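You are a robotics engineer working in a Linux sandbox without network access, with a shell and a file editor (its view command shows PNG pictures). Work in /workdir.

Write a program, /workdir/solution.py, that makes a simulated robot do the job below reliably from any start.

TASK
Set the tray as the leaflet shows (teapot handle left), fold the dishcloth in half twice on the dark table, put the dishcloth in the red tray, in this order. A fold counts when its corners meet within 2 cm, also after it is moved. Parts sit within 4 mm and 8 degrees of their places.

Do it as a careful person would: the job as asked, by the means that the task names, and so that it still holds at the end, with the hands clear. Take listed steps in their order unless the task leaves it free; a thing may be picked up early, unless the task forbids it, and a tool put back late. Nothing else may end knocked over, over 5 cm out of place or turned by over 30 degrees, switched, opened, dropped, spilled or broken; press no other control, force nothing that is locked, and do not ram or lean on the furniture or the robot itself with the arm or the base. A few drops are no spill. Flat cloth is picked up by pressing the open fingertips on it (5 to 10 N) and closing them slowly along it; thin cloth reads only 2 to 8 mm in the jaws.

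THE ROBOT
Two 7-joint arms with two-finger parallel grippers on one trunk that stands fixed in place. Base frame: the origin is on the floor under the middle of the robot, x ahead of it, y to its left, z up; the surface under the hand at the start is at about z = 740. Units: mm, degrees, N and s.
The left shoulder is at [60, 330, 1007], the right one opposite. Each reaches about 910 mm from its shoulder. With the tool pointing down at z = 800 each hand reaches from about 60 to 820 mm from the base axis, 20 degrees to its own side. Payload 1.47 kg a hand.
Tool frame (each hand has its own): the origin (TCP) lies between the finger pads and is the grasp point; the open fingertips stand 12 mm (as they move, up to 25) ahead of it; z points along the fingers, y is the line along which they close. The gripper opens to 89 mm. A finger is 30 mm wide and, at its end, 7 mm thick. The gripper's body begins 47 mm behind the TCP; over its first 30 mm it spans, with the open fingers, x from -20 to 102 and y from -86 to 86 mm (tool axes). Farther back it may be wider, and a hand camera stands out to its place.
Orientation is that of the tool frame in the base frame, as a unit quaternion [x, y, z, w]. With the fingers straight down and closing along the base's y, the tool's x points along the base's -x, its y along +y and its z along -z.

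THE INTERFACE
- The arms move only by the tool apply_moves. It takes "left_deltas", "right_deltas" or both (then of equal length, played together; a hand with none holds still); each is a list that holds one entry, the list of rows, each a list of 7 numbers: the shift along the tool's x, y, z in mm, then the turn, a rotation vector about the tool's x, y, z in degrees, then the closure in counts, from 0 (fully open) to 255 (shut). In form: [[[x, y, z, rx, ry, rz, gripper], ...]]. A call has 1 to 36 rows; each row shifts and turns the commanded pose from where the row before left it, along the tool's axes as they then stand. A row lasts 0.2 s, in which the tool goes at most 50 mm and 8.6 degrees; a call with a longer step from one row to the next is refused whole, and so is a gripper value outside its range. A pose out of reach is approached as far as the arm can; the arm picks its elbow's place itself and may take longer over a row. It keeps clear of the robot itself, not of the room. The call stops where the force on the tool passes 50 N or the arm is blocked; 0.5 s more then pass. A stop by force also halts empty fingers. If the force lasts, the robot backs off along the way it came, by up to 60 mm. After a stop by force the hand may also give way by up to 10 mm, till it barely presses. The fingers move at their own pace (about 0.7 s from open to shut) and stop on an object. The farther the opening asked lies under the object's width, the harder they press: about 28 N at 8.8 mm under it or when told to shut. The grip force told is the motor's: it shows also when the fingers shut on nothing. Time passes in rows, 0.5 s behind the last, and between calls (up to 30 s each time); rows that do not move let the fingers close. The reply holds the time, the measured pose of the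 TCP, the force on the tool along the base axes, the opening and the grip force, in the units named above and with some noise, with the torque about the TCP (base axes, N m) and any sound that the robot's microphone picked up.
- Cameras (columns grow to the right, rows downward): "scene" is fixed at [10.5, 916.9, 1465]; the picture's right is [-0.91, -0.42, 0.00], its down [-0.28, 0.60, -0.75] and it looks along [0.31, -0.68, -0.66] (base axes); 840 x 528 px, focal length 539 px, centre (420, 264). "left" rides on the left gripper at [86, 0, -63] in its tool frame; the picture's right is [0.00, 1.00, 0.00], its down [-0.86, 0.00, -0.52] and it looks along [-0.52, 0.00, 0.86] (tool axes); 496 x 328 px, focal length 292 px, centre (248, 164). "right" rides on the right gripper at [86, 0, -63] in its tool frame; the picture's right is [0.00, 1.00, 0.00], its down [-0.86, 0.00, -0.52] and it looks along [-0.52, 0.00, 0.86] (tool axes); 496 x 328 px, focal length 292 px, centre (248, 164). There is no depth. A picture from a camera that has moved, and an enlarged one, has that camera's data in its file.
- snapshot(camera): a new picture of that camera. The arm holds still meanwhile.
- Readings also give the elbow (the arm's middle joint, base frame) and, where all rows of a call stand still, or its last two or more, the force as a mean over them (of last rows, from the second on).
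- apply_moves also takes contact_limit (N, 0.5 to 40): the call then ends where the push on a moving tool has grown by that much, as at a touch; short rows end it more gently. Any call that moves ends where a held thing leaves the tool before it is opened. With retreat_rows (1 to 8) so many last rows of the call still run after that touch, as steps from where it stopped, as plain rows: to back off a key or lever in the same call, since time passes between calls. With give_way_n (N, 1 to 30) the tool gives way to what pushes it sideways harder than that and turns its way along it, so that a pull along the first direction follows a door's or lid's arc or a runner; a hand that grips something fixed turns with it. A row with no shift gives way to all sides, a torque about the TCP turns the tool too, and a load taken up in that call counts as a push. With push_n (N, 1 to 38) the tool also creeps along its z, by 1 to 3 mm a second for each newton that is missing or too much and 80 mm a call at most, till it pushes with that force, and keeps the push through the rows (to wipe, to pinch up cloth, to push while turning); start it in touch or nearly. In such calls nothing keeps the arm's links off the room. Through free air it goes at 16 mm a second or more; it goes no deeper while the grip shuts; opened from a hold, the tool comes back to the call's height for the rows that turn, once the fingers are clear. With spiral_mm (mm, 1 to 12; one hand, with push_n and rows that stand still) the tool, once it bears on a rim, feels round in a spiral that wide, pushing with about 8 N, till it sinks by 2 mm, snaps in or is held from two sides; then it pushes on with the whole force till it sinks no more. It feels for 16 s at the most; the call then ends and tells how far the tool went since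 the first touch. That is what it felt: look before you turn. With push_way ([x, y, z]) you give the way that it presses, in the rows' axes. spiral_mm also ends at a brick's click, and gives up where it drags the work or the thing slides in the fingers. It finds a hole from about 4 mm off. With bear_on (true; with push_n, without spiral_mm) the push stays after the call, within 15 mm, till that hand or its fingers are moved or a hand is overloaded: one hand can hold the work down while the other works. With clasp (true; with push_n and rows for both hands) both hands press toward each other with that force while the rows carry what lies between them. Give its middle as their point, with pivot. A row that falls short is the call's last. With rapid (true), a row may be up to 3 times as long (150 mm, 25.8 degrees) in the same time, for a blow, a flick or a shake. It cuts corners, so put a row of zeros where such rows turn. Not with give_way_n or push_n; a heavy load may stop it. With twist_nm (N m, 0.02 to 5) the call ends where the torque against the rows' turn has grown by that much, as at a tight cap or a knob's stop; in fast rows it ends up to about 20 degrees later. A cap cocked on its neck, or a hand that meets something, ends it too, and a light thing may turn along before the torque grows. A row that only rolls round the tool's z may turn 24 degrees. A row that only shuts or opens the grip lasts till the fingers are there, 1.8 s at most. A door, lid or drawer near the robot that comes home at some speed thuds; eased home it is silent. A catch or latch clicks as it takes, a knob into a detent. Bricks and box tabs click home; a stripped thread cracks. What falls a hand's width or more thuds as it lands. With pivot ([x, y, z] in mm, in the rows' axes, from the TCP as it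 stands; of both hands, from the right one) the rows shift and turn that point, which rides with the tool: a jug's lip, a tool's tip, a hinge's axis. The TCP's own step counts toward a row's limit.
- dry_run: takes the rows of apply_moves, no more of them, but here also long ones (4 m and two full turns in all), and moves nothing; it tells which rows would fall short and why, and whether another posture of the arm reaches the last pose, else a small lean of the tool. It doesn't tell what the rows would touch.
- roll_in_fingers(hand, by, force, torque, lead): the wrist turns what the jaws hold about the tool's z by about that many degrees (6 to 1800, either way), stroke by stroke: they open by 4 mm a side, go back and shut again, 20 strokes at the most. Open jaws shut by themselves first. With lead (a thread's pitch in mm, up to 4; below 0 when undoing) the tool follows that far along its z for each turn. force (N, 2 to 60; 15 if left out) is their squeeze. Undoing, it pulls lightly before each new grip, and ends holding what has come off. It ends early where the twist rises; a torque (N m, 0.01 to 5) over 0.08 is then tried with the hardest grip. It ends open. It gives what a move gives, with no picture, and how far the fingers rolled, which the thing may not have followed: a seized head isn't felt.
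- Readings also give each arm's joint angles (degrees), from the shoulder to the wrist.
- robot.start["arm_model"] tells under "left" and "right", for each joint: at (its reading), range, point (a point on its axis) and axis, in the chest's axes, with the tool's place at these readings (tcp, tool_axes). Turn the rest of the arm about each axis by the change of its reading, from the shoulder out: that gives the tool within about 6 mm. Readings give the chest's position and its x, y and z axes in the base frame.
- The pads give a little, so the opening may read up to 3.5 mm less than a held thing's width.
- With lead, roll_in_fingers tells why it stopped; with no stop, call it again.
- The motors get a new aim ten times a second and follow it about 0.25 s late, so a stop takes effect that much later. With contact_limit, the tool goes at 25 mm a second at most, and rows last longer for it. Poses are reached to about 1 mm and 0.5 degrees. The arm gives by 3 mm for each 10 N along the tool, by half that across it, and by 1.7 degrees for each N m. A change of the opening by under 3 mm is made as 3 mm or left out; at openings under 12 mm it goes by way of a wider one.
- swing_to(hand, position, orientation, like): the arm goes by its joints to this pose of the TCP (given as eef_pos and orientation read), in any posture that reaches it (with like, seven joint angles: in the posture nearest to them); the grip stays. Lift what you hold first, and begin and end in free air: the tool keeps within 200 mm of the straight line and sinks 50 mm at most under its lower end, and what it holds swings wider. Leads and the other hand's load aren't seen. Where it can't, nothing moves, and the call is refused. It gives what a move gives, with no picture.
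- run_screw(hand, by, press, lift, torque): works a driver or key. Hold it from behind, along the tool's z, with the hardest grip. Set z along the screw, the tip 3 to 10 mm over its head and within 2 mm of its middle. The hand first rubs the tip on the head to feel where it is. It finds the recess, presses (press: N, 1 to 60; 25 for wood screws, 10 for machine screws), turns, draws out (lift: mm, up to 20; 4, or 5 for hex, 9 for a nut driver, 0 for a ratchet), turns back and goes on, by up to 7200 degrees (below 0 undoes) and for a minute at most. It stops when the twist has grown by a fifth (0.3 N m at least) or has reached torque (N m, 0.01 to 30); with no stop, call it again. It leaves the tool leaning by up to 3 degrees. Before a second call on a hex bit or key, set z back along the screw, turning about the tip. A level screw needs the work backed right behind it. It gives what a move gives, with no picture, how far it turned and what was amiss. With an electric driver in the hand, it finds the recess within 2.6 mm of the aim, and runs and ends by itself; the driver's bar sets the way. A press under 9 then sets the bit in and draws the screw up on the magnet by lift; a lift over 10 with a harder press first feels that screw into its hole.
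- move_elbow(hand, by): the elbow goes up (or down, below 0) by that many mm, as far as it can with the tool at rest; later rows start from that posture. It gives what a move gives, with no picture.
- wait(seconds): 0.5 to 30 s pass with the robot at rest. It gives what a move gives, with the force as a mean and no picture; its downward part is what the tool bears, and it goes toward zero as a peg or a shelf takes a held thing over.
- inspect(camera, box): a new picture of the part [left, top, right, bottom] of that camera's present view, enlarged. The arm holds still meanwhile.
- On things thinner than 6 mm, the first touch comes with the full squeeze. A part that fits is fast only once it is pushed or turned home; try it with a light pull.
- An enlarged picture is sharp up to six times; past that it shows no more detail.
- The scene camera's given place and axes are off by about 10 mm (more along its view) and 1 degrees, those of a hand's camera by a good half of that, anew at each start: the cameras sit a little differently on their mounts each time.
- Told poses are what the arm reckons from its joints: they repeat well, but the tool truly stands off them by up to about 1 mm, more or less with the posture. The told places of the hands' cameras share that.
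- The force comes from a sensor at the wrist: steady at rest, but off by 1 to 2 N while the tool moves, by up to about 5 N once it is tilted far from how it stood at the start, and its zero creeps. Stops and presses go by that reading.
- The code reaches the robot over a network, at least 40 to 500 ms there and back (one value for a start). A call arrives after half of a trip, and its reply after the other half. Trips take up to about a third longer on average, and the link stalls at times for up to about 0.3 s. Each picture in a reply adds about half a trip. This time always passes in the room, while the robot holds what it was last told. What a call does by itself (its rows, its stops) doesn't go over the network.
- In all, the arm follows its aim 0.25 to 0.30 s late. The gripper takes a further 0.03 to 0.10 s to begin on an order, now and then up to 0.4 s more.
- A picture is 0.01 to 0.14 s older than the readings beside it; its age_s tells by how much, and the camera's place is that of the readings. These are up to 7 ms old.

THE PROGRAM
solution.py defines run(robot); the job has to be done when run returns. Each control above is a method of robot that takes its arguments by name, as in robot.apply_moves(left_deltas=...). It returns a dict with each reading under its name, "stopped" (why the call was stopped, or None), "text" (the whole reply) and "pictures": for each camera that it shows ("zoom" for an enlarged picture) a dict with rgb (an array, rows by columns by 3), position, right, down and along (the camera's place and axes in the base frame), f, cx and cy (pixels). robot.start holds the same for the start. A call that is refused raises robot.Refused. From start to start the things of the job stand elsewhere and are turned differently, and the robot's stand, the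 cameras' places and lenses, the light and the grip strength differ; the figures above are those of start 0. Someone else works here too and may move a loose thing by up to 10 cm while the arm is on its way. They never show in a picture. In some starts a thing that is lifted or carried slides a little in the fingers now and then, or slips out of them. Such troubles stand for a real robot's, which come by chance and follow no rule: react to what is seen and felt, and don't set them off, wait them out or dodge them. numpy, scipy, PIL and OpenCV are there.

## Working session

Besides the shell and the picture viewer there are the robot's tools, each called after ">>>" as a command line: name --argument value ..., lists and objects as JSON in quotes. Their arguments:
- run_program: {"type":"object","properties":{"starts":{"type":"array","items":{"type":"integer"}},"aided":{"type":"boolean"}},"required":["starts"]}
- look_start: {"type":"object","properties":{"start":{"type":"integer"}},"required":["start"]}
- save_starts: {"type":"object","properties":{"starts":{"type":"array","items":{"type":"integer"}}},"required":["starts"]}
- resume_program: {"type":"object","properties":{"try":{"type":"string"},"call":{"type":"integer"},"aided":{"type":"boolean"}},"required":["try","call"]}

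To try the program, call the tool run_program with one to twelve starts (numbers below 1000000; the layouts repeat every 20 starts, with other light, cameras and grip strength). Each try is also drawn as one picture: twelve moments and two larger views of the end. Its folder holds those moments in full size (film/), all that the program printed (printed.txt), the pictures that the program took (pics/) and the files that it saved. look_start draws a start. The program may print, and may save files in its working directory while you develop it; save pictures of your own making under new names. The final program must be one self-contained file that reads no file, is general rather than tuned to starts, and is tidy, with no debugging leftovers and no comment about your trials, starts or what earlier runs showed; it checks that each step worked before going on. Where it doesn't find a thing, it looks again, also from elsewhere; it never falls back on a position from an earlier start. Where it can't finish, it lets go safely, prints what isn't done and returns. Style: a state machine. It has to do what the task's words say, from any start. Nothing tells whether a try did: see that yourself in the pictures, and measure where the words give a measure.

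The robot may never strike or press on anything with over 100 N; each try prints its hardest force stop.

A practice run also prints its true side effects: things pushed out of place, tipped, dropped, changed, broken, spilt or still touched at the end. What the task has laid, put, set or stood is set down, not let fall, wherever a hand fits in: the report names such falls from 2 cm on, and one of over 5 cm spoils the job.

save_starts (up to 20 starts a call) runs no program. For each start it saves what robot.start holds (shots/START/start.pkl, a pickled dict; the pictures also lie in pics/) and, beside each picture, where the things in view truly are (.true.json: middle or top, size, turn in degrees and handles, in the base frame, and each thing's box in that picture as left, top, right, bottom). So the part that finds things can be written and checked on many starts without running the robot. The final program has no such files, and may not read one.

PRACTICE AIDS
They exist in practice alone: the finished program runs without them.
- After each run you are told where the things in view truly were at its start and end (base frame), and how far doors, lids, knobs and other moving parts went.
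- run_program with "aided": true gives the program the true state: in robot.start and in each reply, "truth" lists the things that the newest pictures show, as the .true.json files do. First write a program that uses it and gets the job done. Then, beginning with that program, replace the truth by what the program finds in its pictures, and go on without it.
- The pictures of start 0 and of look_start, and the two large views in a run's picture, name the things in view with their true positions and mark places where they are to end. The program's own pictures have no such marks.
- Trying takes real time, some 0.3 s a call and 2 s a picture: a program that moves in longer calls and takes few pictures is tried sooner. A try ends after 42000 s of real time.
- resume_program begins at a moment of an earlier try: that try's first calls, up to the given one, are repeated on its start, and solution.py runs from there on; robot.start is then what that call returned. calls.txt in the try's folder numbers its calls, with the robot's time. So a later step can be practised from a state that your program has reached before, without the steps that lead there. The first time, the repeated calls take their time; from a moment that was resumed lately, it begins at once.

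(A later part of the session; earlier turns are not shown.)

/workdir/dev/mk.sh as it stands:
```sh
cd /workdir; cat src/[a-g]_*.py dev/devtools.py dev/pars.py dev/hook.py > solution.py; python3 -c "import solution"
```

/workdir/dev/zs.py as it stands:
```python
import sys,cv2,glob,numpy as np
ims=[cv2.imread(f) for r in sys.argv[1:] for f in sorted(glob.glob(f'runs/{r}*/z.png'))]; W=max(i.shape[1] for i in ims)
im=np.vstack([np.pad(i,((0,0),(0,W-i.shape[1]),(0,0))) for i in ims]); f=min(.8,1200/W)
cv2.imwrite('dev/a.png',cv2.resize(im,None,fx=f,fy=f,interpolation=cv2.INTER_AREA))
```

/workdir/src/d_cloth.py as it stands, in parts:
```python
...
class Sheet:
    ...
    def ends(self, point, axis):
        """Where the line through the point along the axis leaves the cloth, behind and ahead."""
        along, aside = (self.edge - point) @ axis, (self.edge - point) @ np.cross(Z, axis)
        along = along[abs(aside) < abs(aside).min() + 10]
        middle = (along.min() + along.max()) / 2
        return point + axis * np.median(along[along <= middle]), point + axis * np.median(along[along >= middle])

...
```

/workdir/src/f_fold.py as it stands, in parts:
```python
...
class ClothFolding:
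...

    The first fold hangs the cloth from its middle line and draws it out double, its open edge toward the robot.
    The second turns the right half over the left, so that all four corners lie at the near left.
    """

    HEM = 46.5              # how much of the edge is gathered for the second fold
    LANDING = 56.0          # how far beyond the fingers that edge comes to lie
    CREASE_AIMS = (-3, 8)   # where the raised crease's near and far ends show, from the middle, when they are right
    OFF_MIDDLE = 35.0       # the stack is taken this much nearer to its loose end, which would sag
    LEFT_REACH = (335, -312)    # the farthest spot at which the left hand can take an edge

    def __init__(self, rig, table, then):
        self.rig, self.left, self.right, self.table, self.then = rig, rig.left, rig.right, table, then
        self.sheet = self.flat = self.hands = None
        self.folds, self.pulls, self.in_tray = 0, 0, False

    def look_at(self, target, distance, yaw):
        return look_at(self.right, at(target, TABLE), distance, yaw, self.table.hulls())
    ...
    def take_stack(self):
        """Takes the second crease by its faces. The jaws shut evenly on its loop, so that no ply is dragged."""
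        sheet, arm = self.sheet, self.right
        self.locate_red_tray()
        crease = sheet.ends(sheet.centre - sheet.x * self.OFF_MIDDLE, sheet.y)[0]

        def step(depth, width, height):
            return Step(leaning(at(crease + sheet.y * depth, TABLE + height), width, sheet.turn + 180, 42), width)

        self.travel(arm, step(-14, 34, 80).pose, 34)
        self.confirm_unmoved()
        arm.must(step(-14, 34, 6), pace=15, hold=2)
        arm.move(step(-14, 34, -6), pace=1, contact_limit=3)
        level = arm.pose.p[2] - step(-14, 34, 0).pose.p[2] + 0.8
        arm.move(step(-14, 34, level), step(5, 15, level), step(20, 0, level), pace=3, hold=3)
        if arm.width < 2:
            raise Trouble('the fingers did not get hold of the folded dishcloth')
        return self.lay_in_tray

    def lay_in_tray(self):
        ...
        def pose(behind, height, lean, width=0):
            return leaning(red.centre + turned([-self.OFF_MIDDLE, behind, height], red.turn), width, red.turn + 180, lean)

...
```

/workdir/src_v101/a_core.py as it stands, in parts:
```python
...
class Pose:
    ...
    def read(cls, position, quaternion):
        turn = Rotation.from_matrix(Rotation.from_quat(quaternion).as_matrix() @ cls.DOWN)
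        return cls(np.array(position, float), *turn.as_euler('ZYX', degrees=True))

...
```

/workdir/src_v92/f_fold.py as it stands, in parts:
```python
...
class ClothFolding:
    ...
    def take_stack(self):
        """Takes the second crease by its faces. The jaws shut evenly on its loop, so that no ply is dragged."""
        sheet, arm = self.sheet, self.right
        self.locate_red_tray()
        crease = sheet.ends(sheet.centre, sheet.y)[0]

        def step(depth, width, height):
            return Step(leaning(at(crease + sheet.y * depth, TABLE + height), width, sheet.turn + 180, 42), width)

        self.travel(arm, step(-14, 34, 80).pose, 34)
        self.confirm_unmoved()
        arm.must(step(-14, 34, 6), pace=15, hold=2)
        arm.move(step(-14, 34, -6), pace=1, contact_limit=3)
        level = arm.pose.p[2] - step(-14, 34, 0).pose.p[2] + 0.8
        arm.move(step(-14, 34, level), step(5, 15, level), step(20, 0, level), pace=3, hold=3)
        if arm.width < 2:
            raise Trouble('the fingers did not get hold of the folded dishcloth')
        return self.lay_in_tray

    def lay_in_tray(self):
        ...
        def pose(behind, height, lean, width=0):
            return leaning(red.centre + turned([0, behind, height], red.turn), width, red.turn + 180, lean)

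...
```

```bash
cd /workdir; python3 - <<'E'
s=open('src/f_fold.py').read()
s=s.replace("    OFF_MIDDLE = 35.0       # the stack is taken this much nearer to its loose end, which would sag\n","")
s=s.replace("sheet.ends(sheet.centre - sheet.x * self.OFF_MIDDLE, sheet.y)[0]","sheet.ends(sheet.centre, sheet.y)[0]").replace("[-self.OFF_MIDDLE, behind, height]","[0, behind, height]")
open('src/f_fold.py','w').write(s)
E
grep -n OFF_MID src/*; sh dev/mk.sh; cat dev/ts.sh; cat dev/x2.py | head -150
```

```text
for d in /workdir/runs/$1_start*; do printf -- "--- ${d##*start}"; cut -c1-700 $d/log.txt | tr -d ',' | sed 's/-0\.0 /0 /g; s/\.0\b//g' | awk '/^ /{printf "%s",$0;next}{printf "\n%s",$0}END{print ""}' | tr -s ' '; done
def jaws(R,ws,F,keep=0*X,hold=2):
    w0=max(R.asked,4)
    R.move(*[Step(R.pose.shifted(Z*(fingertip(max(w,4))-fingertip(w0))-keep*(max(w,4)-w0)/2),w) for w in ws],hold=hold,push_n=F,bear_on=True)
def gather(job,h,op,F,z0,keep=0*X):
    R=job.right; job.travel(R,h.pose(50,op),op); R.move(h.pose(z0,op),pace=8,hold=1); R.move(Step(rows=6),push_n=F,bear_on=True)
    jaws(R,[*np.linspace(op,14,int((op-14)/6)+2)[1:],0],F,keep); log(' w',R.width)
def spread(job,op,F,keep=0*X):
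    R=job.right; R.move(Step(rows=6),push_n=F,bear_on=True); rep(job.rig,' on'); jaws(R,np.linspace(12,op,int((op-12)/6)+2),F,keep); R.move(R.pose.shifted(Z*50),pace=10,hold=1)
def nip(job,mv=None,op=36,F=4,z0=12,dx=20,dy=26):
    rig=job.rig; R=rig.right; c,_=corners(rig); h=Hold(c[2]+[dx,-dy,0],180); mv=at(c[[0,1,3]].mean(0)-c[2],0) if mv is None else mv; log('nip',mv[:2].round()); gather(job,h,op,F,z0+8)
    R.move(h.pose(z0+20),h.pose(z0+20,0,mv),h.pose(z0+4,0,mv),pace=6,hold=1); spread(job,op,2,-Y); rep(rig,'NIP'); top(rig,'n')
def shove(job,dx,to=0,F=2,n=2):
    rig=job.rig; R=rig.right; c,_=corners(rig); y0=c[:,1].max()+22; y1=c[1,1]+8+to
    h=Hold(at((c[1,0]+dx,y0),TABLE),180); job.travel(R,h.pose(45),0); R.move(h.pose(4),pace=10,hold=1); R.move(h.pose(-5),pace=1,contact_limit=2)
    p=R.pose
    for k in range(1,n+1): R.move(p.shifted(Y*(y1-y0)*k/n),pace=4,hold=1); rep(rig,' s')
    R.move(R.pose.shifted([0,8,3]),R.pose.shifted([0,12,40]),pace=10,hold=1); rep(rig,'SHOVE')
def e1(rig,tag):
    c,_=corners(rig); mv='' if 'FL' not in G else '(%d %d)'%tuple((c[3]-G['FL'])[:2]); G['FL']=c[3]; log(tag+mv,(c[:2]-c[2:]).round().astype(int).ravel().tolist()); return c
def drag(job,holds,by,F=4,z0=10,w=0):
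    H=Hands(job.rig,holds)
    for a,h in holds.items():
        if apart(a.pose.p,h.p)>60: job.travel(a,h.pose(45,w),w)
    H.move(lambda a,h:[Step(h.pose(40,w),w),h.pose(z0,w)],pace=12,hold=1); H.press(F,6)
    H.move(lambda a,h:[a.pose.shifted(by)],pace=3,hold=1,push_n=F,bear_on=True); (G.get('r') or rep)(job.rig,' on'); H.rise(35)
def dress1(job,dx,by,F):
    rig=job.rig; G['r']=e1; c,_=corners(rig)
    drag(job,{rig.right:Hold(c[0]+[dx,30,0],90),rig.left:Hold(c[1]+[dx,-30,0],90)},X*by,F); e1(rig,'D %d %d %d'%(dx,by,F))
def held(job):
    rig=job.rig
    for a in (rig.left,rig.right): a.asked=0
    job.hands=Hands(rig,{a:Hold(at(a.pose.p,TABLE),a.pose.yaw) for a in (rig.right,rig.left)}); return job.hands
def lay1(job,k=1.15):
    rig=job.rig; hands=held(job); red=job.table.red_tray; length=job.sheet.size[0]/2-27; c,_=corners(rig); log('mid',[round((c[i,0]+c[i+2,0])/2-a.pose.p[0]) for i,a in enumerate(hands.holds)],rig.right.width,rig.left.width)
    half = apart(*(hold.p for hold in hands.holds.values())) / 2
    x = min(red.centre[0] - 85, job.LEFT_REACH[0]) + 140
    y = max(red.hull()[:, 1].max() + 44, job.LEFT_REACH[1]) + job.sheet.size[1] / 2
    hands.holds = {job.right: Hold(at((x, y - half), TABLE), 90), job.left: Hold(at((x, y + half), TABLE), 90)}
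    run = X * (k * length + 25)
    hands.must(lambda arm, hold: [arm.pose.raised_to(hold.pose(length + 15).p[2]), hold.pose(length + 15, 0, -run)], pace=25, hold=4); c=e1(rig,'hang'); log(' z',c[:,2]-TABLE,c[:,0]-x+run[0])
    hands.must(lambda arm, hold: [hold.pose(length - 15, 0, X * 40 - run)],pace=18); e1(rig,'a')
    hands.must(lambda arm, hold: [hold.pose((length - 5)/2, 0, (X * 40 - run)/2)],pace=18); c=e1(rig,'b'); log(' x',c[:,0]-x)
    hands.must(lambda arm, hold: [hold.pose(10)],pace=18,hold=1); c=e1(rig,'laid'); log(' x',c[:,0]-x)
    return hands
def rel1(job):
    hands=job.hands; rig=job.rig
    hands.move(lambda arm, hold: [Step(width=25), Step(rows=2)]); e1(rig,'open'); rig.left.look(); rig.right.look()
    hands.move(lambda arm, hold: [arm.pose.shifted([25, 0, 12]), arm.pose.shifted([30, 0, 50])], pace=15); e1(rig,'rel'); rig.left.look(); rig.right.look()
def pinch1(job,dx):
    H=held(job)
    for a in H.holds: a.asked=46
    H.shift(X*dx); H.pinch(46)
def rel1(job):
    hands=job.hands; rig=job.rig
    hands.move(lambda arm, hold: [Step(width=25), Step(rows=2),arm.pose.shifted([25, 0, 12]), arm.pose.shifted([30, 0, 80])], pace=15); e1(rig,'rel')
def lay1(job,path):
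    rig=job.rig; hands=held(job); red=job.table.red_tray; length=job.sheet.size[0]/2-27
    half = apart(*(hold.p for hold in hands.holds.values())) / 2
    x = min(red.centre[0] - 85, job.LEFT_REACH[0]) + 140
    y = max(red.hull()[:, 1].max() + 44, job.LEFT_REACH[1]) + job.sheet.size[1] / 2
    hands.holds = {job.right: Hold(at((x, y - half), TABLE), 90), job.left: Hold(at((x, y + half), TABLE), 90)}
    hands.must(lambda arm, hold: [arm.pose.raised_to(hold.pose(length + 15).p[2]), hold.pose(length + 15, 0, -191*X)], pace=25, hold=4)
    for d,h in path: hands.must(lambda arm, hold: [hold.pose(h, 0, X*d)],pace=18); c=e1(rig,' %d'%h)
    log(' x',c[:,0]-x)
def side(rig,label):
    R=rig.right; c,_=corners(rig); p=at(c[1]+[0,-65,0],TABLE+5); q=camera_at(p,150,0,-32)
    R.move(R.pose.raised_to(max(R.pose.p[2],TABLE+120)),*[Step(u,89) for u in R.route(R.pose.raised_to(TABLE+120),q.raised_to(TABLE+120))],q,hold=2)
    v=R.look(); u=v.project(p).astype(int); im=np.ascontiguousarray(v.rgb[max(u[1]-90,0):,:,::-1][:130]).astype(np.uint8)
    cv2.putText(im,label,(3,18),0,.6,(0,255,255),2); SS.append(im); cv2.imwrite('s.png',np.vstack(SS)); R.move(R.pose.raised_to(TABLE+120))
def scene(rig,label):
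    c,t=corners(rig); p=rig.robot.snapshot(camera='scene')['pictures']['scene']; q=(np.array(t['centre'])-p['position'])@np.array([p['right'],p['down'],p['along']]).T; u=q[:2]/q[2]*p['f']+[p['cx'],p['cy']]
    im=np.asarray(rig.robot.inspect(camera='scene',box=[int(v) for v in (u[0]-70,u[1]-44,u[0]+70,u[1]+44)])['pictures']['zoom']['rgb'],np.uint8)[:,:,::-1]; cv2.imwrite(label+'.png',im)
def side(rig,label):
    L=rig.left; c,_=corners(rig); p=at(c[1]+[-45,-65,0],TABLE+22)
    L.move(L.pose.raised_to(max(L.pose.p[2],TABLE+130)),*[Step(u,89) for u in L.route(L.pose.raised_to(TABLE+180),tips_at(p+Z*100,89,0,-15))],tips_at(p,89,0,-15),hold=2)
    v=L.look(); u=v.project(c[1]).astype(int); im=np.ascontiguousarray(v.rgb[max(u[1]-100,0):,:,::-1][:130]).astype(np.uint8)
    cv2.putText(im,label,(3,18),0,.6,(0,255,255),2); SS.append(im); cv2.imwrite('s.png',np.vstack(SS)); L.move(L.pose.shifted(Z*130),L.pose.shifted([60,200,180]))
def topple(job,s,dx=25,d0=22,d1=2,F=5):
    rig=job.rig; R=rig.right; cr=s.ends(s.ends(s.centre,s.x)[0]+s.x*dx,s.y)[0]; h=Hold(cr,s.turn+180)
    job.travel(R,h.pose(45,0,s.y*d0),0); R.move(h.pose(22,0,s.y*d0),pace=10,hold=1); R.move(Step(rows=8),push_n=F,bear_on=True); rep(rig,' on'); log(' z',R.pose.p[2]-TABLE-24.8)
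    R.move(R.pose.shifted(s.y*(d1-d0)),pace=3,hold=1,push_n=F,bear_on=True); rep(rig,' sl'); R.move(R.pose.shifted(Z*45),pace=10,hold=1); rep(rig,'TOP')
def held2(job):
    rig=job.rig; L,R=rig.left,rig.right
    for a in (L,R): a.asked=0
    job.hands=Hands(rig,{a:Hold(at(a.pose.to_base([0,0,24.8]),TABLE),a.pose.yaw,a.pose.pitch) for a in (R,L)}); rep(rig,' down'); return job.hands,way(L.pose.yaw+90)
def sweep1(hands,y):
    hands.move(lambda arm, hold: [Step(hold.pose(15, w, y * (w - 4) / 2), w) for w in (14, 24, 35, 46)], pace=12, hold=2); rep(hands.rig,' op'); [a.look() for a in hands.holds]
    hands.move(lambda arm, hold: [hold.pose(11, 46, y * 21), hold.pose(11, 46, y * 36), Step(hold.pose(13, 24, y * 50), 24, 5)], pace=6, hold=1); rep(hands.rig,' sw1'); [a.look() for a in hands.holds]
def pinspread(hands,y,back=30,op=70,rise=7,F=5):
    rig=hands.rig
    roll={a:float(np.sign(way(h.yaw+90)@y)*np.degrees(rise/op)) for a,h in hands.holds.items()}
    hands.move(lambda a,h:[a.pose.shifted(Z*37),Step(h.pose(50,0,-y*back,roll[a]),0)],pace=25,hold=1); rep(rig,' up'); [a.look() for a in hands.holds]
    hands.move(lambda a,h:[h.pose(10,0,-y*back,roll[a])],pace=10,hold=1); hands.press(F,5)
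    hands.move(lambda a,h:[Step(a.pose.shifted(a.pose.axes[:,2]*(fingertip(0)-fingertip(w))+(y+Z*rise/op)*w/2),w) for w in np.linspace(14,op,9)],hold=2,push_n=F,bear_on=True); rep(rig,' spr'); [a.look() for a in hands.holds]
    hands.rise(40,12); rep(rig,'SP')
def trace(rig,look=()):
    f=Rig.move
    def g(self,paths,*a,**k):
        s=f(self,paths,*a,**k)
        if min(a.pose.p[2] for a in paths)<TABLE+110:
            rep(self,' %s%d'%(G['state'][:2],min(a.pose.p[2] for a in paths)-TABLE-25)); [a.look(G['state']) for a in look]
        return s
    Rig.move=g
def rel3(job):
    rig=job.rig; R=rig.right; R.asked=0; rep(rig,'HELD'); log(' w',R.width,R.pose.p); R.look(); p=R.pose
    R.move(Step(p.shifted([0,10,2.7]),25,3)); rep(rig,' op'); R.look()
    for k in ([0,-3,28],[0,-8,50],[0,-13,68]): R.move(p.shifted(k),pace=6); rep(rig,' up'); R.look()
def dress(job,arm,by,F=8,dx=30,op=44,yaw=180,z=5,inset=9):
    rig=job.rig; c,_=corners(rig); p=at((c[1,0]+dx,c[:,1].max()-inset),TABLE); g=EdgeGrip(rig,{arm:Hold(p,yaw)},-Y,op,4+z/2); g.drop[arm]=-1.; g.FORCE=F; g.OUTER_SHARE=.4
    job.travel(arm,g.over(arm,60),op); g.bear_down(); rep(rig,' on'); log(' drop',g.drop[arm]); arm.look()
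    g.stroke(np.linspace(op,op-by,int(by/4)+1)[1:],F); rep(rig,' st'); arm.look(); g.rise(50,10); rep(rig,'DRESS')
def yy(rig):
    c,_=corners(rig); d=c-c[1]; return '%d %d'%(round(d[0,1]),round(d[2,1])),c[1]
def beak(job,lean=42,lev=.8,path=((-14,34,0),(5,15,0),(20,0,0)),pics=False):
    rig=job.rig; arm=R=rig.right; sheet=job.measure(at(corners(rig)[1]['centre'],TABLE),330,9); crease=sheet.ends(sheet.centre,sheet.y)[0]; a,p0=yy(rig)
    def step(depth,width,height,lean=lean): return Step(leaning(at(crease+sheet.y*depth,TABLE+height),width,sheet.turn+180,lean),width)
    d0,w0,_=path[0]; job.travel(arm,step(d0,w0,80).pose,w0); arm.must(step(d0,w0,6),pace=15,hold=2); arm.move(step(d0,w0,-6),pace=1,contact_limit=3)
    level=arm.pose.p[2]-step(d0,w0,0).pose.p[2]; f=R.reading('force')[2]
    if pics:
        for d,w,h in path: arm.move(step(d,w,level+lev+h),pace=3,hold=1); R.look('beak'); rig.left.look('beak')
    else: arm.move(*[step(d,w,level+lev+h) for d,w,h in path],pace=3,hold=3); R.look('beak')
    w=R.width; b,p1=yy(rig); mv=(p1-p0)[1]; d=path[-1][0]
    arm.move(step(d-3,0,30),step(d-mv-6,0,8,15),pace=6,hold=1)
    arm.move(Step(step(d-mv-6,25,8,15).pose,25,3),step(d-mv-19,25,36,15),step(d-mv-26,25,80,10),pace=6,hold=1)
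    log(lean,lev,path[-1][0],'lev',level,'f',f,'w',w,'mv',int(mv),':',a,'>',b,'>',yy(rig)[0])
def carry3(job,path=((190,58,42),(95,62,42),(20,56,42),(-45,42,30),(-60,22,15))):
    rig=job.rig; R=arm=rig.right; R.asked=0; rep(rig,'HELD'); log(' w',R.width,R.pose.p,R.pose.yaw); R.look('c'); red=job.table.red_tray
    for b,h,l in path: arm.must(leaning(red.centre+[0,b,h],0,180,l),pace=12); rep(rig,' %d'%b); R.look('c')
def dress(job,arm,by,F=8,dx=55,op=56,ang=-37,z=5,inset=9):
    rig=job.rig; c,_=corners(rig); p=at((c[1,0]+dx,c[:,1].max()-inset),TABLE); g=EdgeGrip(rig,{arm:Hold(p,180+ang)},-way(90+ang),op,4+z/2); g.drop[arm]=-1.5; g.FORCE=F; g.OUTER_SHARE=.4
    job.travel(arm,g.over(arm,60),op); g.bear_down(); rep(rig,' on'); log(' drop',g.drop[arm]); arm.look()
    g.stroke(np.linspace(op,op-by,int(by/4)+1)[1:],F); rep(rig,' st'); arm.look(); g.rise(50,10); rep(rig,'DRESS')
def rel4(job):
    R=job.right; R.asked=0; p=R.pose; R.move(Step(p.shifted([0,10,2.7]),25,3),p.shifted([0,-3,28]),p.shifted([0,-13,68]),pace=6); rep(job.rig,'REL')
def mid2(job,inR=14,opR=46,lift=50,inL=28,opL=46,F=8):
    rig=job.rig; L,R=rig.left,rig.right; s=job.measure(job.sheet.centre,340,3); near,far=s.ends(s.centre,s.x)
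    hR=Hold(s.middle(far-s.x*inR,s.y),s.turn+180,0); hL=Hold(s.middle(near+s.x*inL,s.y),s.turn,0)
    job.travel(R,hR.pose(100,opR),opR); job.travel(L,hL.pose(110,opL).shifted(Y*150),opL); L.move(hL.pose(70,opL))
    H=Hands(rig,{R:hR}); H.must(lambda a,h:[h.pose(6,opR)],pace=10,hold=1); H.press(F,5); H.rub([*np.linspace(opR,14,int((opR-14)/6)+2)[1:],0],F); L.look('m'); R.look('m'); rep(rig,'R')
    R.move(hR.pose(lift,0,-s.x*lift**2/400),pace=8,hold=1); L.look('m'); R.look('m'); rep(rig,'up'); log(' w',R.width)
    H=Hands(rig,{L:hL}); H.must(lambda a,h:[h.pose(6,opL)],pace=10,hold=1); H.press(F,5); L.look('m'); H.rub([*np.linspace(opL,14,int((opL-14)/6)+2)[1:],0],F); R.look('m')
    job.hands=H=Hands(rig,{R:hR,L:hL}); H.must(lambda a,h:[h.pose(lift+10)],pace=10,hold=1); rep(rig,'both'); log(' w',L.width,R.width); L.look('m'); R.look('m')
    return s
def lay2(job,s,lean=0,h=10):
    rig=job.rig; H=job.hands; length=s.size[1]/2-27; y=s.y; run=y*(1.15*length+25); H.shift(-y*60); sg=lambda hold: float(np.sign(way(hold.yaw+90)@y))
    H.must(lambda a,h:[a.pose.raised_to(h.pose(length+15).p[2]),h.pose(length+15,0,run)],pace=20,hold=4); rep(rig,'hang')
    H.must(lambda a,hold:[hold.pose(length-15,0,run-y*40),hold.pose(h,0,0,lean*sg(hold))],pace=18,hold=1); rep(rig,'laid'); rig.left.look('m'); rig.right.look('m')
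    H.move(lambda a,h:[Step(width=25),Step(rows=2),a.pose.shifted([0,-25,12]),a.pose.shifted([0,-30,80])],pace=15); rep(rig,'REL'); job.withdraw_left(); top(rig,'s')
def addz(r):
    a=cv2.imread('dev/a.png'); b=cv2.imread(r+'/z.png')
```

>>> run_program --starts '[180,181,182,183,184,185,186,187]' --aided true

```text
start 180: the program ran to its end; ended at 764 s after 423 calls; force stops 0; side effects: none; picture: runs/122_start180/film.png
truly, at the start (base frame, mm): clay teapot middle [306.0, 307.0, 772.0], turned 4.0 degrees; tea strainer middle [249.0, 138.0, 758.0], turned 90.0 degrees; teapot lid middle [247.0, 55.0, 756.0], turned 78.0 degrees; green tea caddy middle [328.0, 168.0, 775.0], turned 87.0 degrees; caddy lid middle [338.0, 66.0, 750.0], turned 70.0 degrees; tasting cup middle [541.0, 437.0, 765.0], turned 134.0 degrees; tasting cup middle [255.0, 472.0, 765.0], turned -59.0 degrees; tasting cup middle [371.0, 447.0, 765.0], turned 74.0 degrees; tasting cup middle [432.0, 537.0, 765.0], turned -119.0 degrees; dishcloth middle [378.0, -133.0, 741.0], its own corners [[205.0, 13.0, 741.0], [200.0, -261.0, 741.0], [543.0, -273.0, 741.0], [548.0, 1.0, 742.0]], 100% lying open; dark table top [530.0, 0.0, 740.0], turned -90.0 degrees; bamboo tea tray middle [485.0, 225.0, 748.0], turned -90.0 degrees; tea tray leaflet middle [755.0, 148.0, 873.0], turned -90.0 degrees; red tray middle [400.0, -400.0, 755.0], turned -90.0 degrees
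truly, at the end (base frame, mm): clay teapot middle [532.0, 271.0, 780.0], turned 178.0 degrees; teapot lid middle [521.0, 244.0, 823.0], turned 138.0 degrees; green tea caddy middle [526.0, 137.0, 783.0], turned 78.0 degrees; caddy lid middle [526.0, 137.0, 814.0], turned 80.0 degrees; tasting cup middle [433.0, 193.0, 773.0], turned 24.0 degrees; tasting cup middle [433.0, 257.0, 773.0], turned 141.0 degrees; tasting cup middle [433.0, 128.0, 773.0], turned 23.0 degrees; tasting cup middle [433.0, 322.0, 773.0], turned -59.0 degrees; dishcloth middle [382.0, 4.0, 744.0], its own corners [[290.0, 68.0, 743.0], [298.0, 64.0, 750.0], [302.0, 53.0, 749.0], [299.0, 65.0, 741.0]], 27% lying open; dark table top [530.0, 0.0, 740.0], turned -90.0 degrees; towel basket top [400.0, -400.0, 745.0], turned -90.0 degrees; red tray middle [400.0, -400.0, 755.0], turned -90.0 degrees; bamboo tea tray middle [485.0, 225.0, 748.0], turned -90.0 degrees
set_down: the caddy did not go into its place
take_stack: the fingers did not get hold of the folded dishcloth
take_stack: the fingers did not get hold of the folded dishcloth
take_stack: the fingers did not get hold of the folded dishcloth
take_stack: the fingers did not get hold of the folded dishcloth
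Not done: the dishcloth is not in the red tray.

start 181: the program ran to its end; ended at 589 s after 289 calls; force stops 0; side effects: none; picture: runs/122_start181/film.png
truly, at the start (base frame, mm): clay teapot middle [367.0, 294.0, 772.0], turned 1.0 degrees; tea strainer middle [361.0, 162.0, 758.0], turned 104.0 degrees; teapot lid middle [327.0, 77.0, 756.0], turned 90.0 degrees; green tea caddy middle [452.0, 164.0, 775.0], turned 94.0 degrees; caddy lid middle [431.0, 60.0, 750.0], turned 97.0 degrees; tasting cup middle [380.0, 542.0, 765.0], turned 46.0 degrees; tasting cup middle [772.0, 397.0, 765.0], turned 54.0 degrees; tasting cup middle [527.0, 416.0, 765.0], turned 47.0 degrees; tasting cup middle [376.0, 451.0, 765.0], turned -14.0 degrees; dishcloth middle [466.0, -130.0, 741.0], its own corners [[286.0, 7.0, 741.0], [295.0, -266.0, 741.0], [638.0, -261.0, 741.0], [629.0, 12.0, 742.0]], 100% lying open; dark table top [630.0, 0.0, 740.0], turned -90.0 degrees; bamboo tea tray middle [585.0, 225.0, 748.0], turned -90.0 degrees; red tray middle [500.0, -400.0, 755.0], turned -90.0 degrees; tea tray leaflet middle [824.0, 121.0, 873.0], turned -94.0 degrees
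truly, at the end (base frame, mm): clay teapot middle [632.0, 272.0, 780.0], turned 178.0 degrees; teapot lid middle [619.0, 245.0, 823.0], turned 121.0 degrees; green tea caddy middle [625.0, 137.0, 783.0], turned 74.0 degrees; caddy lid middle [625.0, 137.0, 814.0], turned 116.0 degrees; tasting cup middle [533.0, 320.0, 773.0], turned 106.0 degrees; dishcloth middle [509.0, -398.0, 749.0], its own corners [[431.0, -320.0, 748.0], [431.0, -329.0, 755.0], [432.0, -340.0, 755.0], [440.0, -324.0, 746.0]], 28% lying open; dark table top [630.0, 0.0, 740.0], turned -90.0 degrees; towel basket top [500.0, -400.0, 745.0], turned -90.0 degrees; red tray middle [500.0, -400.0, 755.0], turned -90.0 degrees; bamboo tea tray middle [585.0, 225.0, 748.0], turned -90.0 degrees
Done.

start 182: the program ran to its end; ended at 577 s after 322 calls; force stops 0; side effects: none; picture: runs/122_start182/film.png
truly, at the start (base frame, mm): clay teapot middle [375.0, 211.0, 772.0], turned -2.0 degrees; tea strainer middle [344.0, 62.0, 758.0], turned 84.0 degrees; teapot lid middle [353.0, -33.0, 756.0], turned 116.0 degrees; green tea caddy middle [441.0, 55.0, 775.0], turned 96.0 degrees; caddy lid middle [507.0, -53.0, 750.0], turned 87.0 degrees; tasting cup middle [590.0, 319.0, 765.0], turned 133.0 degrees; tasting cup middle [591.0, 432.0, 765.0], turned -9.0 degrees; tasting cup middle [502.0, 367.0, 765.0], turned 27.0 degrees; tasting cup middle [339.0, 375.0, 765.0], turned -117.0 degrees; dishcloth middle [491.0, -248.0, 741.0], its own corners [[317.0, -104.0, 741.0], [314.0, -377.0, 741.0], [657.0, -386.0, 741.0], [660.0, -112.0, 742.0]], 100% lying open; dark table top [630.0, -100.0, 740.0], turned -90.0 degrees; towel basket top [500.0, -500.0,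 745.0], turned -90.0 degrees; bamboo tea tray middle [585.0, 125.0, 748.0], turned -90.0 degrees
truly, at the end (base frame, mm): tasting cup middle [533.0, 29.0, 773.0], turned 103.0 degrees; tasting cup middle [533.0, 156.0, 773.0], turned -69.0 degrees; tasting cup middle [533.0, 93.0, 773.0], turned -72.0 degrees; tasting cup middle [532.0, 221.0, 773.0], turned -38.0 degrees; dishcloth middle [501.0, -504.0, 749.0], its own corners [[413.0, -438.0, 748.0], [423.0, -442.0, 752.0], [422.0, -447.0, 753.0], [419.0, -443.0, 746.0]], 28% lying open; red tray middle [500.0, -500.0, 755.0], turned -90.0 degrees; red end cap middle [500.0, 685.0, 753.0], turned 90.0 degrees; orange offer flag middle [580.0, 700.0, 773.0], turned -90.0 degrees; bamboo tea tray middle [585.0, 125.0, 748.0], turned -90.0 degrees
grip: the cup is not where it was
Done.

start 183: the program ran to its end; ended at 513 s after 279 calls; force stops 0; side effects: none; picture: runs/122_start183/film.png
truly, at the start (base frame, mm): clay teapot middle [342.0, 243.0, 772.0], turned 0.0 degrees; teapot lid middle [292.0, 17.0, 756.0], turned 76.0 degrees; green tea caddy middle [379.0, 102.0, 775.0], turned -90.0 degrees; caddy lid middle [397.0, 20.0, 750.0], turned 89.0 degrees; tasting cup middle [560.0, 429.0, 765.0], turned 93.0 degrees; tasting cup middle [354.0, 486.0, 765.0], turned -78.0 degrees; tasting cup middle [367.0, 405.0, 765.0], turned -51.0 degrees; tasting cup middle [637.0, 383.0, 765.0], turned -152.0 degrees; dishcloth middle [498.0, -189.0, 741.0], its own corners [[325.0, -43.0, 741.0], [320.0, -317.0, 741.0], [663.0, -329.0, 741.0], [668.0, -55.0, 742.0]], 100% lying open; dark table top [580.0, -50.0, 740.0], turned -90.0 degrees; bamboo tea tray middle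 [535.0, 175.0, 748.0], turned -90.0 degrees; red tray middle [450.0, -450.0, 755.0], turned -90.0 degrees
truly, at the end (base frame, mm): clay teapot middle [582.0, 223.0, 780.0], turned 179.0 degrees; teapot lid middle [570.0, 196.0, 823.0], turned 156.0 degrees; green tea caddy middle [576.0, 87.0, 783.0], turned -90.0 degrees; caddy lid middle [576.0, 87.0, 814.0], turned 79.0 degrees; tasting cup middle [483.0, 207.0, 773.0], turned -147.0 degrees; tasting cup middle [483.0, 144.0, 773.0], turned 158.0 degrees; tasting cup middle [483.0, 80.0, 773.0], turned 28.0 degrees; dishcloth middle [449.0, -451.0, 749.0], its own corners [[361.0, -385.0, 748.0], [368.0, -387.0, 749.0], [372.0, -395.0, 751.0], [371.0, -390.0, 746.0]], 28% lying open; dark table top [580.0, -50.0, 740.0], turned -90.0 degrees; towel basket top [450.0, -450.0, 745.0], turned -90.0 degrees; red tray middle [450.0, -450.0, 755.0], turned -90.0 degrees; bamboo tea tray middle [535.0, 175.0, 748.0], turned -90.0 degrees; red end cap middle [450.0, 735.0, 753.0], turned 90.0 degrees; orange offer flag middle [530.0, 750.0, 773.0], turned -90.0 degrees
Done.

start 184: the program ran to its end; ended at 609 s after 301 calls; force stops 0; side effects: none; picture: runs/122_start184/film.png
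truly, at the start (base frame, mm): clay teapot middle [306.0, 281.0, 772.0], turned 1.0 degrees; tea strainer middle [260.0, 161.0, 758.0], turned 88.0 degrees; teapot lid middle [259.0, 69.0, 756.0], turned 83.0 degrees; green tea caddy middle [342.0, 138.0, 775.0], turned 87.0 degrees; caddy lid middle [339.0, 51.0, 750.0], turned 96.0 degrees; tasting cup middle [383.0, 508.0, 765.0], turned -138.0 degrees; tasting cup middle [430.0, 421.0, 765.0], turned 107.0 degrees; tasting cup middle [284.0, 416.0, 765.0], turned 106.0 degrees; tasting cup middle [511.0, 487.0, 765.0], turned 70.0 degrees; dishcloth middle [372.0, -137.0, 741.0], its own corners [[195.0, 4.0, 741.0], [198.0, -269.0, 741.0], [541.0, -270.0, 741.0], [537.0, 3.0, 742.0]], 100% lying open; dark table top [530.0, 0.0, 740.0], turned -90.0 degrees; towel basket top [400.0, -400.0, 745.0], turned -90.0 degrees; tea tray leaflet middle [685.0, 293.0, 873.0], turned -90.0 degrees; bamboo tea tray middle [485.0, 225.0, 748.0], turned -90.0 degrees; red tray middle [400.0, -400.0, 755.0], turned -90.0 degrees
truly, at the end (base frame, mm): clay teapot middle [532.0, 271.0, 780.0], turned 178.0 degrees; tea strainer middle [520.0, 245.0, 796.0], turned 59.0 degrees; teapot lid middle [520.0, 246.0, 823.0], turned 173.0 degrees; green tea caddy middle [524.0, 137.0, 783.0], turned 47.0 degrees; caddy lid middle [524.0, 137.0, 814.0], turned 136.0 degrees; tasting cup middle [434.0, 322.0, 773.0], turned -78.0 degrees; tasting cup middle [432.0, 129.0, 773.0], turned 67.0 degrees; tasting cup middle [432.0, 194.0, 773.0], turned -14.0 degrees; tasting cup middle [433.0, 257.0, 773.0], turned 1.0 degrees; dishcloth middle [402.0, -401.0, 749.0], its own corners [[317.0, -331.0, 748.0], [327.0, -334.0, 753.0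], [330.0, -337.0, 754.0], [324.0, -337.0, 746.0]], 26% lying open; towel basket top [400.0, -400.0, 745.0], turned -90.0 degrees; red tray middle [400.0, -400.0, 755.0], turned -90.0 degrees; bamboo tea tray middle [485.0, 225.0, 748.0], turned -90.0 degrees; tea tray leaflet middle [685.0, 293.0, 873.0], turned -90.0 degrees
Done.

start 185: the program ran to its end; ended at 664 s after 312 calls; force stops 0; side effects: none; picture: runs/122_start185/film.png
truly, at the start (base frame, mm): clay teapot middle [386.0, 216.0, 772.0], turned -7.0 degrees; tea strainer middle [338.0, 55.0, 758.0], turned 78.0 degrees; teapot lid middle [352.0, -30.0, 756.0], turned 93.0 degrees; green tea caddy middle [577.0, -61.0, 775.0], turned 97.0 degrees; caddy lid middle [438.0, 27.0, 750.0], turned 71.0 degrees; tasting cup middle [504.0, 313.0, 765.0], turned 44.0 degrees; tasting cup middle [345.0, 348.0, 765.0], turned 137.0 degrees; tasting cup middle [607.0, 304.0, 765.0], turned -170.0 degrees; tasting cup middle [635.0, 379.0, 765.0], turned -80.0 degrees; dishcloth middle [478.0, -239.0, 741.0], its own corners [[303.0, -96.0, 741.0], [302.0, -369.0, 741.0], [645.0, -376.0, 741.0], [646.0, -103.0, 742.0]], 100% lying open; dark table top [630.0, -100.0, 740.0], turned -90.0 degrees; towel basket top [500.0, -500.0, 745.0], turned -90.0 degrees; red tray middle [500.0, -500.0, 755.0], turned -90.0 degrees; bamboo tea tray middle [585.0, 125.0, 748.0], turned -90.0 degrees
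truly, at the end (base frame, mm): clay teapot middle [632.0, 171.0, 780.0], turned 179.0 degrees; teapot lid middle [620.0, 144.0, 823.0], turned 122.0 degrees; green tea caddy middle [625.0, 36.0, 783.0], turned 95.0 degrees; caddy lid middle [625.0, 36.0, 814.0], turned -151.0 degrees; tasting cup middle [532.0, 29.0, 773.0], turned 14.0 degrees; tasting cup middle [534.0, 222.0, 773.0], turned -133.0 degrees; tasting cup middle [533.0, 93.0, 773.0], turned 39.0 degrees; tasting cup middle [533.0, 157.0, 773.0], turned -130.0 degrees; dishcloth middle [500.0, -502.0, 749.0], its own corners [[413.0, -435.0, 748.0], [419.0, -438.0, 751.0], [421.0, -446.0, 753.0], [423.0, -439.0, 746.0]], 28% lying open; dark table top [630.0, -100.0, 740.0], turned -90.0 degrees; towel basket top [500.0, -500.0, 745.0], turned -90.0 degrees; red tray middle [500.0, -500.0, 755.0], turned -90.0 degrees; orange offer flag middle [580.0, 700.0, 773.0], turned -90.0 degrees; bamboo tea tray middle [585.0, 125.0, 748.0], turned -90.0 degrees
grip: the caddy lid is not where it was
Done.

start 186: the program ran to its end; ended at 553 s after 280 calls; force stops 0; side effects: none; picture: runs/122_start186/film.png
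truly, at the start (base frame, mm): clay teapot middle [292.0, 293.0, 772.0], turned 0.0 degrees; tea strainer middle [292.0, 444.0, 758.0], turned -4.0 degrees; teapot lid middle [262.0, 75.0, 756.0], turned -103.0 degrees; green tea caddy middle [349.0, 153.0, 775.0], turned 77.0 degrees; caddy lid middle [274.0, 165.0, 750.0], turned 89.0 degrees; tasting cup middle [631.0, 499.0, 765.0], turned -167.0 degrees; tasting cup middle [471.0, 522.0, 765.0], turned 70.0 degrees; tasting cup middle [381.0, 528.0, 765.0], turned -154.0 degrees; tasting cup middle [420.0, 424.0, 765.0], turned 22.0 degrees; dishcloth middle [378.0, -126.0, 741.0], its own corners [[189.0, -3.0, 741.0], [217.0, -274.0, 741.0], [559.0, -244.0, 741.0], [530.0, 28.0, 742.0]], 100% lying open; dark table top [530.0, 0.0, 740.0], turned -90.0 degrees; towel basket top [400.0, -400.0, 745.0], turned -90.0 degrees; tea tray leaflet middle [701.0, 210.0, 873.0], turned -87.0 degrees; bamboo tea tray middle [485.0, 225.0, 748.0], turned -90.0 degrees; red tray middle [400.0, -400.0, 755.0], turned -90.0 degrees
truly, at the end (base frame, mm): clay teapot middle [532.0, 272.0, 780.0], turned 179.0 degrees; teapot lid middle [519.0, 246.0, 823.0], turned -13.0 degrees; green tea caddy middle [526.0, 137.0, 783.0], turned 56.0 degrees; caddy lid middle [526.0, 137.0, 814.0], turned 105.0 degrees; tasting cup middle [432.0, 321.0, 773.0], turned 174.0 degrees; tasting cup middle [433.0, 193.0, 773.0], turned -49.0 degrees; tasting cup middle [433.0, 257.0, 773.0], turned -54.0 degrees; tasting cup middle [433.0, 128.0, 773.0], turned -19.0 degrees; dishcloth middle [399.0, -400.0, 749.0], its own corners [[308.0, -335.0, 748.0], [322.0, -333.0, 756.0], [322.0, -344.0, 754.0], [317.0, -340.0, 746.0]],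 28% lying open; dark table top [530.0, 0.0, 740.0], turned -90.0 degrees; towel basket top [400.0, -400.0, 745.0], turned -90.0 degrees; red tray middle [400.0, -400.0, 755.0], turned -90.0 degrees; bamboo tea tray middle [485.0, 225.0, 748.0], turned -90.0 degrees; tea tray leaflet middle [701.0, 210.0, 873.0], turned -87.0 degrees
Done.

start 187: the program ran to its end; ended at 611 s after 280 calls; force stops 0; side effects: none; picture: runs/122_start187/film.png
truly, at the start (base frame, mm): clay teapot middle [389.0, 343.0, 772.0], turned -6.0 degrees; tea strainer middle [338.0, 209.0, 758.0], turned 98.0 degrees; teapot lid middle [331.0, 126.0, 756.0], turned 94.0 degrees; green tea caddy middle [435.0, 199.0, 775.0], turned 83.0 degrees; caddy lid middle [452.0, 122.0, 750.0], turned 83.0 degrees; tasting cup middle [645.0, 489.0, 765.0], turned 62.0 degrees; tasting cup middle [624.0, 588.0, 765.0], turned 146.0 degrees; tasting cup middle [429.0, 483.0, 765.0], turned -67.0 degrees; tasting cup middle [451.0, 575.0, 765.0], turned -150.0 degrees; dishcloth middle [532.0, -86.0, 741.0], its own corners [[365.0, 67.0, 741.0], [349.0, -206.0, 741.0], [691.0, -232.0, 741.0], [707.0, 41.0, 742.0]], 100% lying open; dark table top [630.0, 50.0, 740.0], turned -90.0 degrees; towel basket top [500.0, -350.0, 745.0], turned -90.0 degrees; bamboo tea tray middle [585.0, 275.0, 748.0], turned -90.0 degrees; red tray middle [500.0, -350.0, 755.0], turned -90.0 degrees; tea tray leaflet middle [849.0, 274.0, 873.0], turned -87.0 degrees
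truly, at the end (base frame, mm): caddy lid middle [626.0, 187.0, 814.0], turned 83.0 degrees; tasting cup middle [533.0, 242.0, 773.0], turned -38.0 degrees; tasting cup middle [534.0, 179.0, 773.0], turned -107.0 degrees; tasting cup middle [533.0, 307.0, 773.0], turned 130.0 degrees; dishcloth middle [500.0, -352.0, 749.0], its own corners [[413.0, -284.0, 748.0], [420.0, -286.0, 753.0], [422.0, -295.0, 755.0], [422.0, -289.0, 746.0]], 29% lying open; dark table top [630.0, 50.0, 740.0], turned -90.0 degrees; towel basket top [500.0, -350.0, 745.0], turned -90.0 degrees; red tray middle [500.0, -350.0, 755.0], turned -90.0 degrees; bamboo tea tray middle [585.0, 275.0, 748.0], turned -90.0 degrees
Done.
```

```bash
cd /workdir; sh dev/ts.sh 122; python3 dev/zs.py 122
```

```text
--- 180
slide caddy 29 [-8.3 0 10.1] err [3.7 -1.1 5.9 5]
TROUBLE set_down the caddy did not go into its place 216 pic 29 43.2 88.7 [-186.9 24.2 -16 5]
TEA 440
e1 [-4 3 -9 4] [176 288] w 8.7 9.3 sh 0 cr -16 -8 -4 -2 -1 / -5 5 2 2 2 down(0 5) 2 -60 20|7 -59 14|10 -5 -2
STACK(2 0) 8 -5 7|10 -16 5|8 -5 -2 max 19 18 sz 178 142 st -8 13 
TROUBLE take_stack the fingers did not get hold of the folded dishcloth 617 pic 97 43.5 0 [177.7 141.9]
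STACK(-2 8) 7 -4 7|10 -16 6|8 -4 -2 max 19 18 sz 178 142 st -8 14 
TROUBLE take_stack the fingers did not get hold of the folded dishcloth 663 pic 104 88.7 0 [178.3 142.4]
STACK(-4 9) 8 -4 7|11 -16 6|9 -4 -2 max 20 19 sz 179 142 st -8 14 
TROUBLE take_stack the fingers did not get hold of the folded dishcloth 709 pic 111 88.7 0 [179 142]
STACK(-4 8) 8 -4 7|11 -16 6|9 -4 -2 max 20 19 sz 178 142 st -9 12 
TROUBLE take_stack the fingers did not get hold of the folded dishcloth 757 pic 118 88.7 0 [178.1 142.4]
--- 181
TEA 354
e1 [-6 2 -11 4] [179 288] w 8.4 12 sh 0 cr -14 -1 0 1 / -12 -2 -2 -1 down(0 2) 7 -70 18|11 -70 14|11 -4 -2
STACK(0 -1) -2 -13 8|6 -22 8|11 -3 -2 max 24 22 sz 177 147 st -1 20 
_TRAY 0 -9 7|1 -20 7|9 -4 -2 max 21 20 sz 175 145 st 1 16 
--- 182
TROUBLE grip the cup is not where it was 260 pic 47 64.8 88.7 [66.3 1.3 0 0]
slide cup 59 [0 0 -0.3] err [-0.9 0.9 1.2 1]
TEA 354
e1 [-1 3 -7 3] [177 282] w 6.5 4 sh 0 cr -15 -8 -5 -4 -2 -2 -3 / -8 4 4 4 5 6 6 down(-2 6) 4 -58 18|7 -58 14|6 -3 -2
STACK(0 -2) 7 -2 6|9 -8 6|7 -3 -2 max 13 12 sz 177 144 st -6 6 
_TRAY 10 -4 4|9 -9 5|6 -5 -2 max 13 12 sz 174 140 st -6 5 
--- 183
TEA 296
e1 [-4 3 -11 4] [181 290] w 6.5 11.9 sh 0 cr -18 0 0 1 / -10 -8 -6 -2 down(2 2) 7 -74 18|10 -74 11|11 -4 -2
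STACK(-4 -1) 10 -2 6|11 -12 6|11 -4 -2 max 17 16 sz 178 142 st -8 10 
_TRAY 7 -2 1|11 -10 3|10 -5 -2 max 15 14 sz 176 143 st -8 7 
--- 184
slide teapot 14 [0 0 4.2] err [2 -0.6 2.9 3 4]
off teapot [1.2 0.3 7 3 5]
off strainer [-0.9 -1.7 0 4]
slide cup 49 [0 0 -3.8] err [-0.7 -0.3 0.1 1]
TEA 370
e1 [-5 4 -8 5] [177 284] w 8.1 13.3 sh 0 cr -16 -4 -4 -3 -3 / -8 4 4 4 4 down(-3 2) 4 -58 17|11 -57 13|9 -4 -2
STACK(-6 -6) 10 -4 7|13 -8 8|9 -3 -2 max 17 15 sz 177 141 st -11 7 
_TRAY 10 -3 5|13 -6 6|7 -6 -2 max 15 14 sz 177 141 st -11 7 
--- 185
TROUBLE grip the caddy lid is not where it was 212 pic 36 68 88.8 [-15.8 -98.6 0 0]
TEA 421
e1 [-4 2 -11 3] [176 284] w 8.8 12.8 sh 0 cr -18 -10 -3 -2 / -11 0 0 0 down(0 3) 6 -56 21|9 -56 14|11 -3 -2
STACK(1 2) 6 -4 5|7 -12 6|11 -3 -2 max 15 13 sz 174 141 st -4 10 
_TRAY 6 -3 3|8 -11 5|10 -4 -2 max 14 13 sz 172 141 st -6 8 
--- 186
TEA 330
e1 [-8 3 -9 4] [176 285] w 5.7 4.4 sh 0 cr -16 -13 -3 / -10 0 6 down(-3 3) 5 -50 17|13 -50 12|10 -3 -2
STACK(2 0) 16 5 9|19 -8 6|10 -4 -2 max 21 20 sz 178 145 st -13 8 
_TRAY 14 2 8|14 -9 6|9 -5 -2 max 17 16 sz 179 141 st -11 8 
--- 187
slide cup 48 [0 0 -0.2] err [0.3 -0.6 0.7 0]
TEA 351
e1 [-6 1 -10 4] [175 281] w 7.6 13.2 sh 0 cr -20 -12 -6 -6 -5 -4 / -18 1 3 8 14 16 down(2 8) 0 -44 14|6 -44 10|11 -3 -1
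STACK(-1 -2) 6 2 8|13 -6 8|11 -3 -1 max 16 14 sz 174 140 st -7 9 
_TRAY 7 -2 5|9 -11 7|9 -5 -2 max 15 14 sz 172 138 st -7 8 
```

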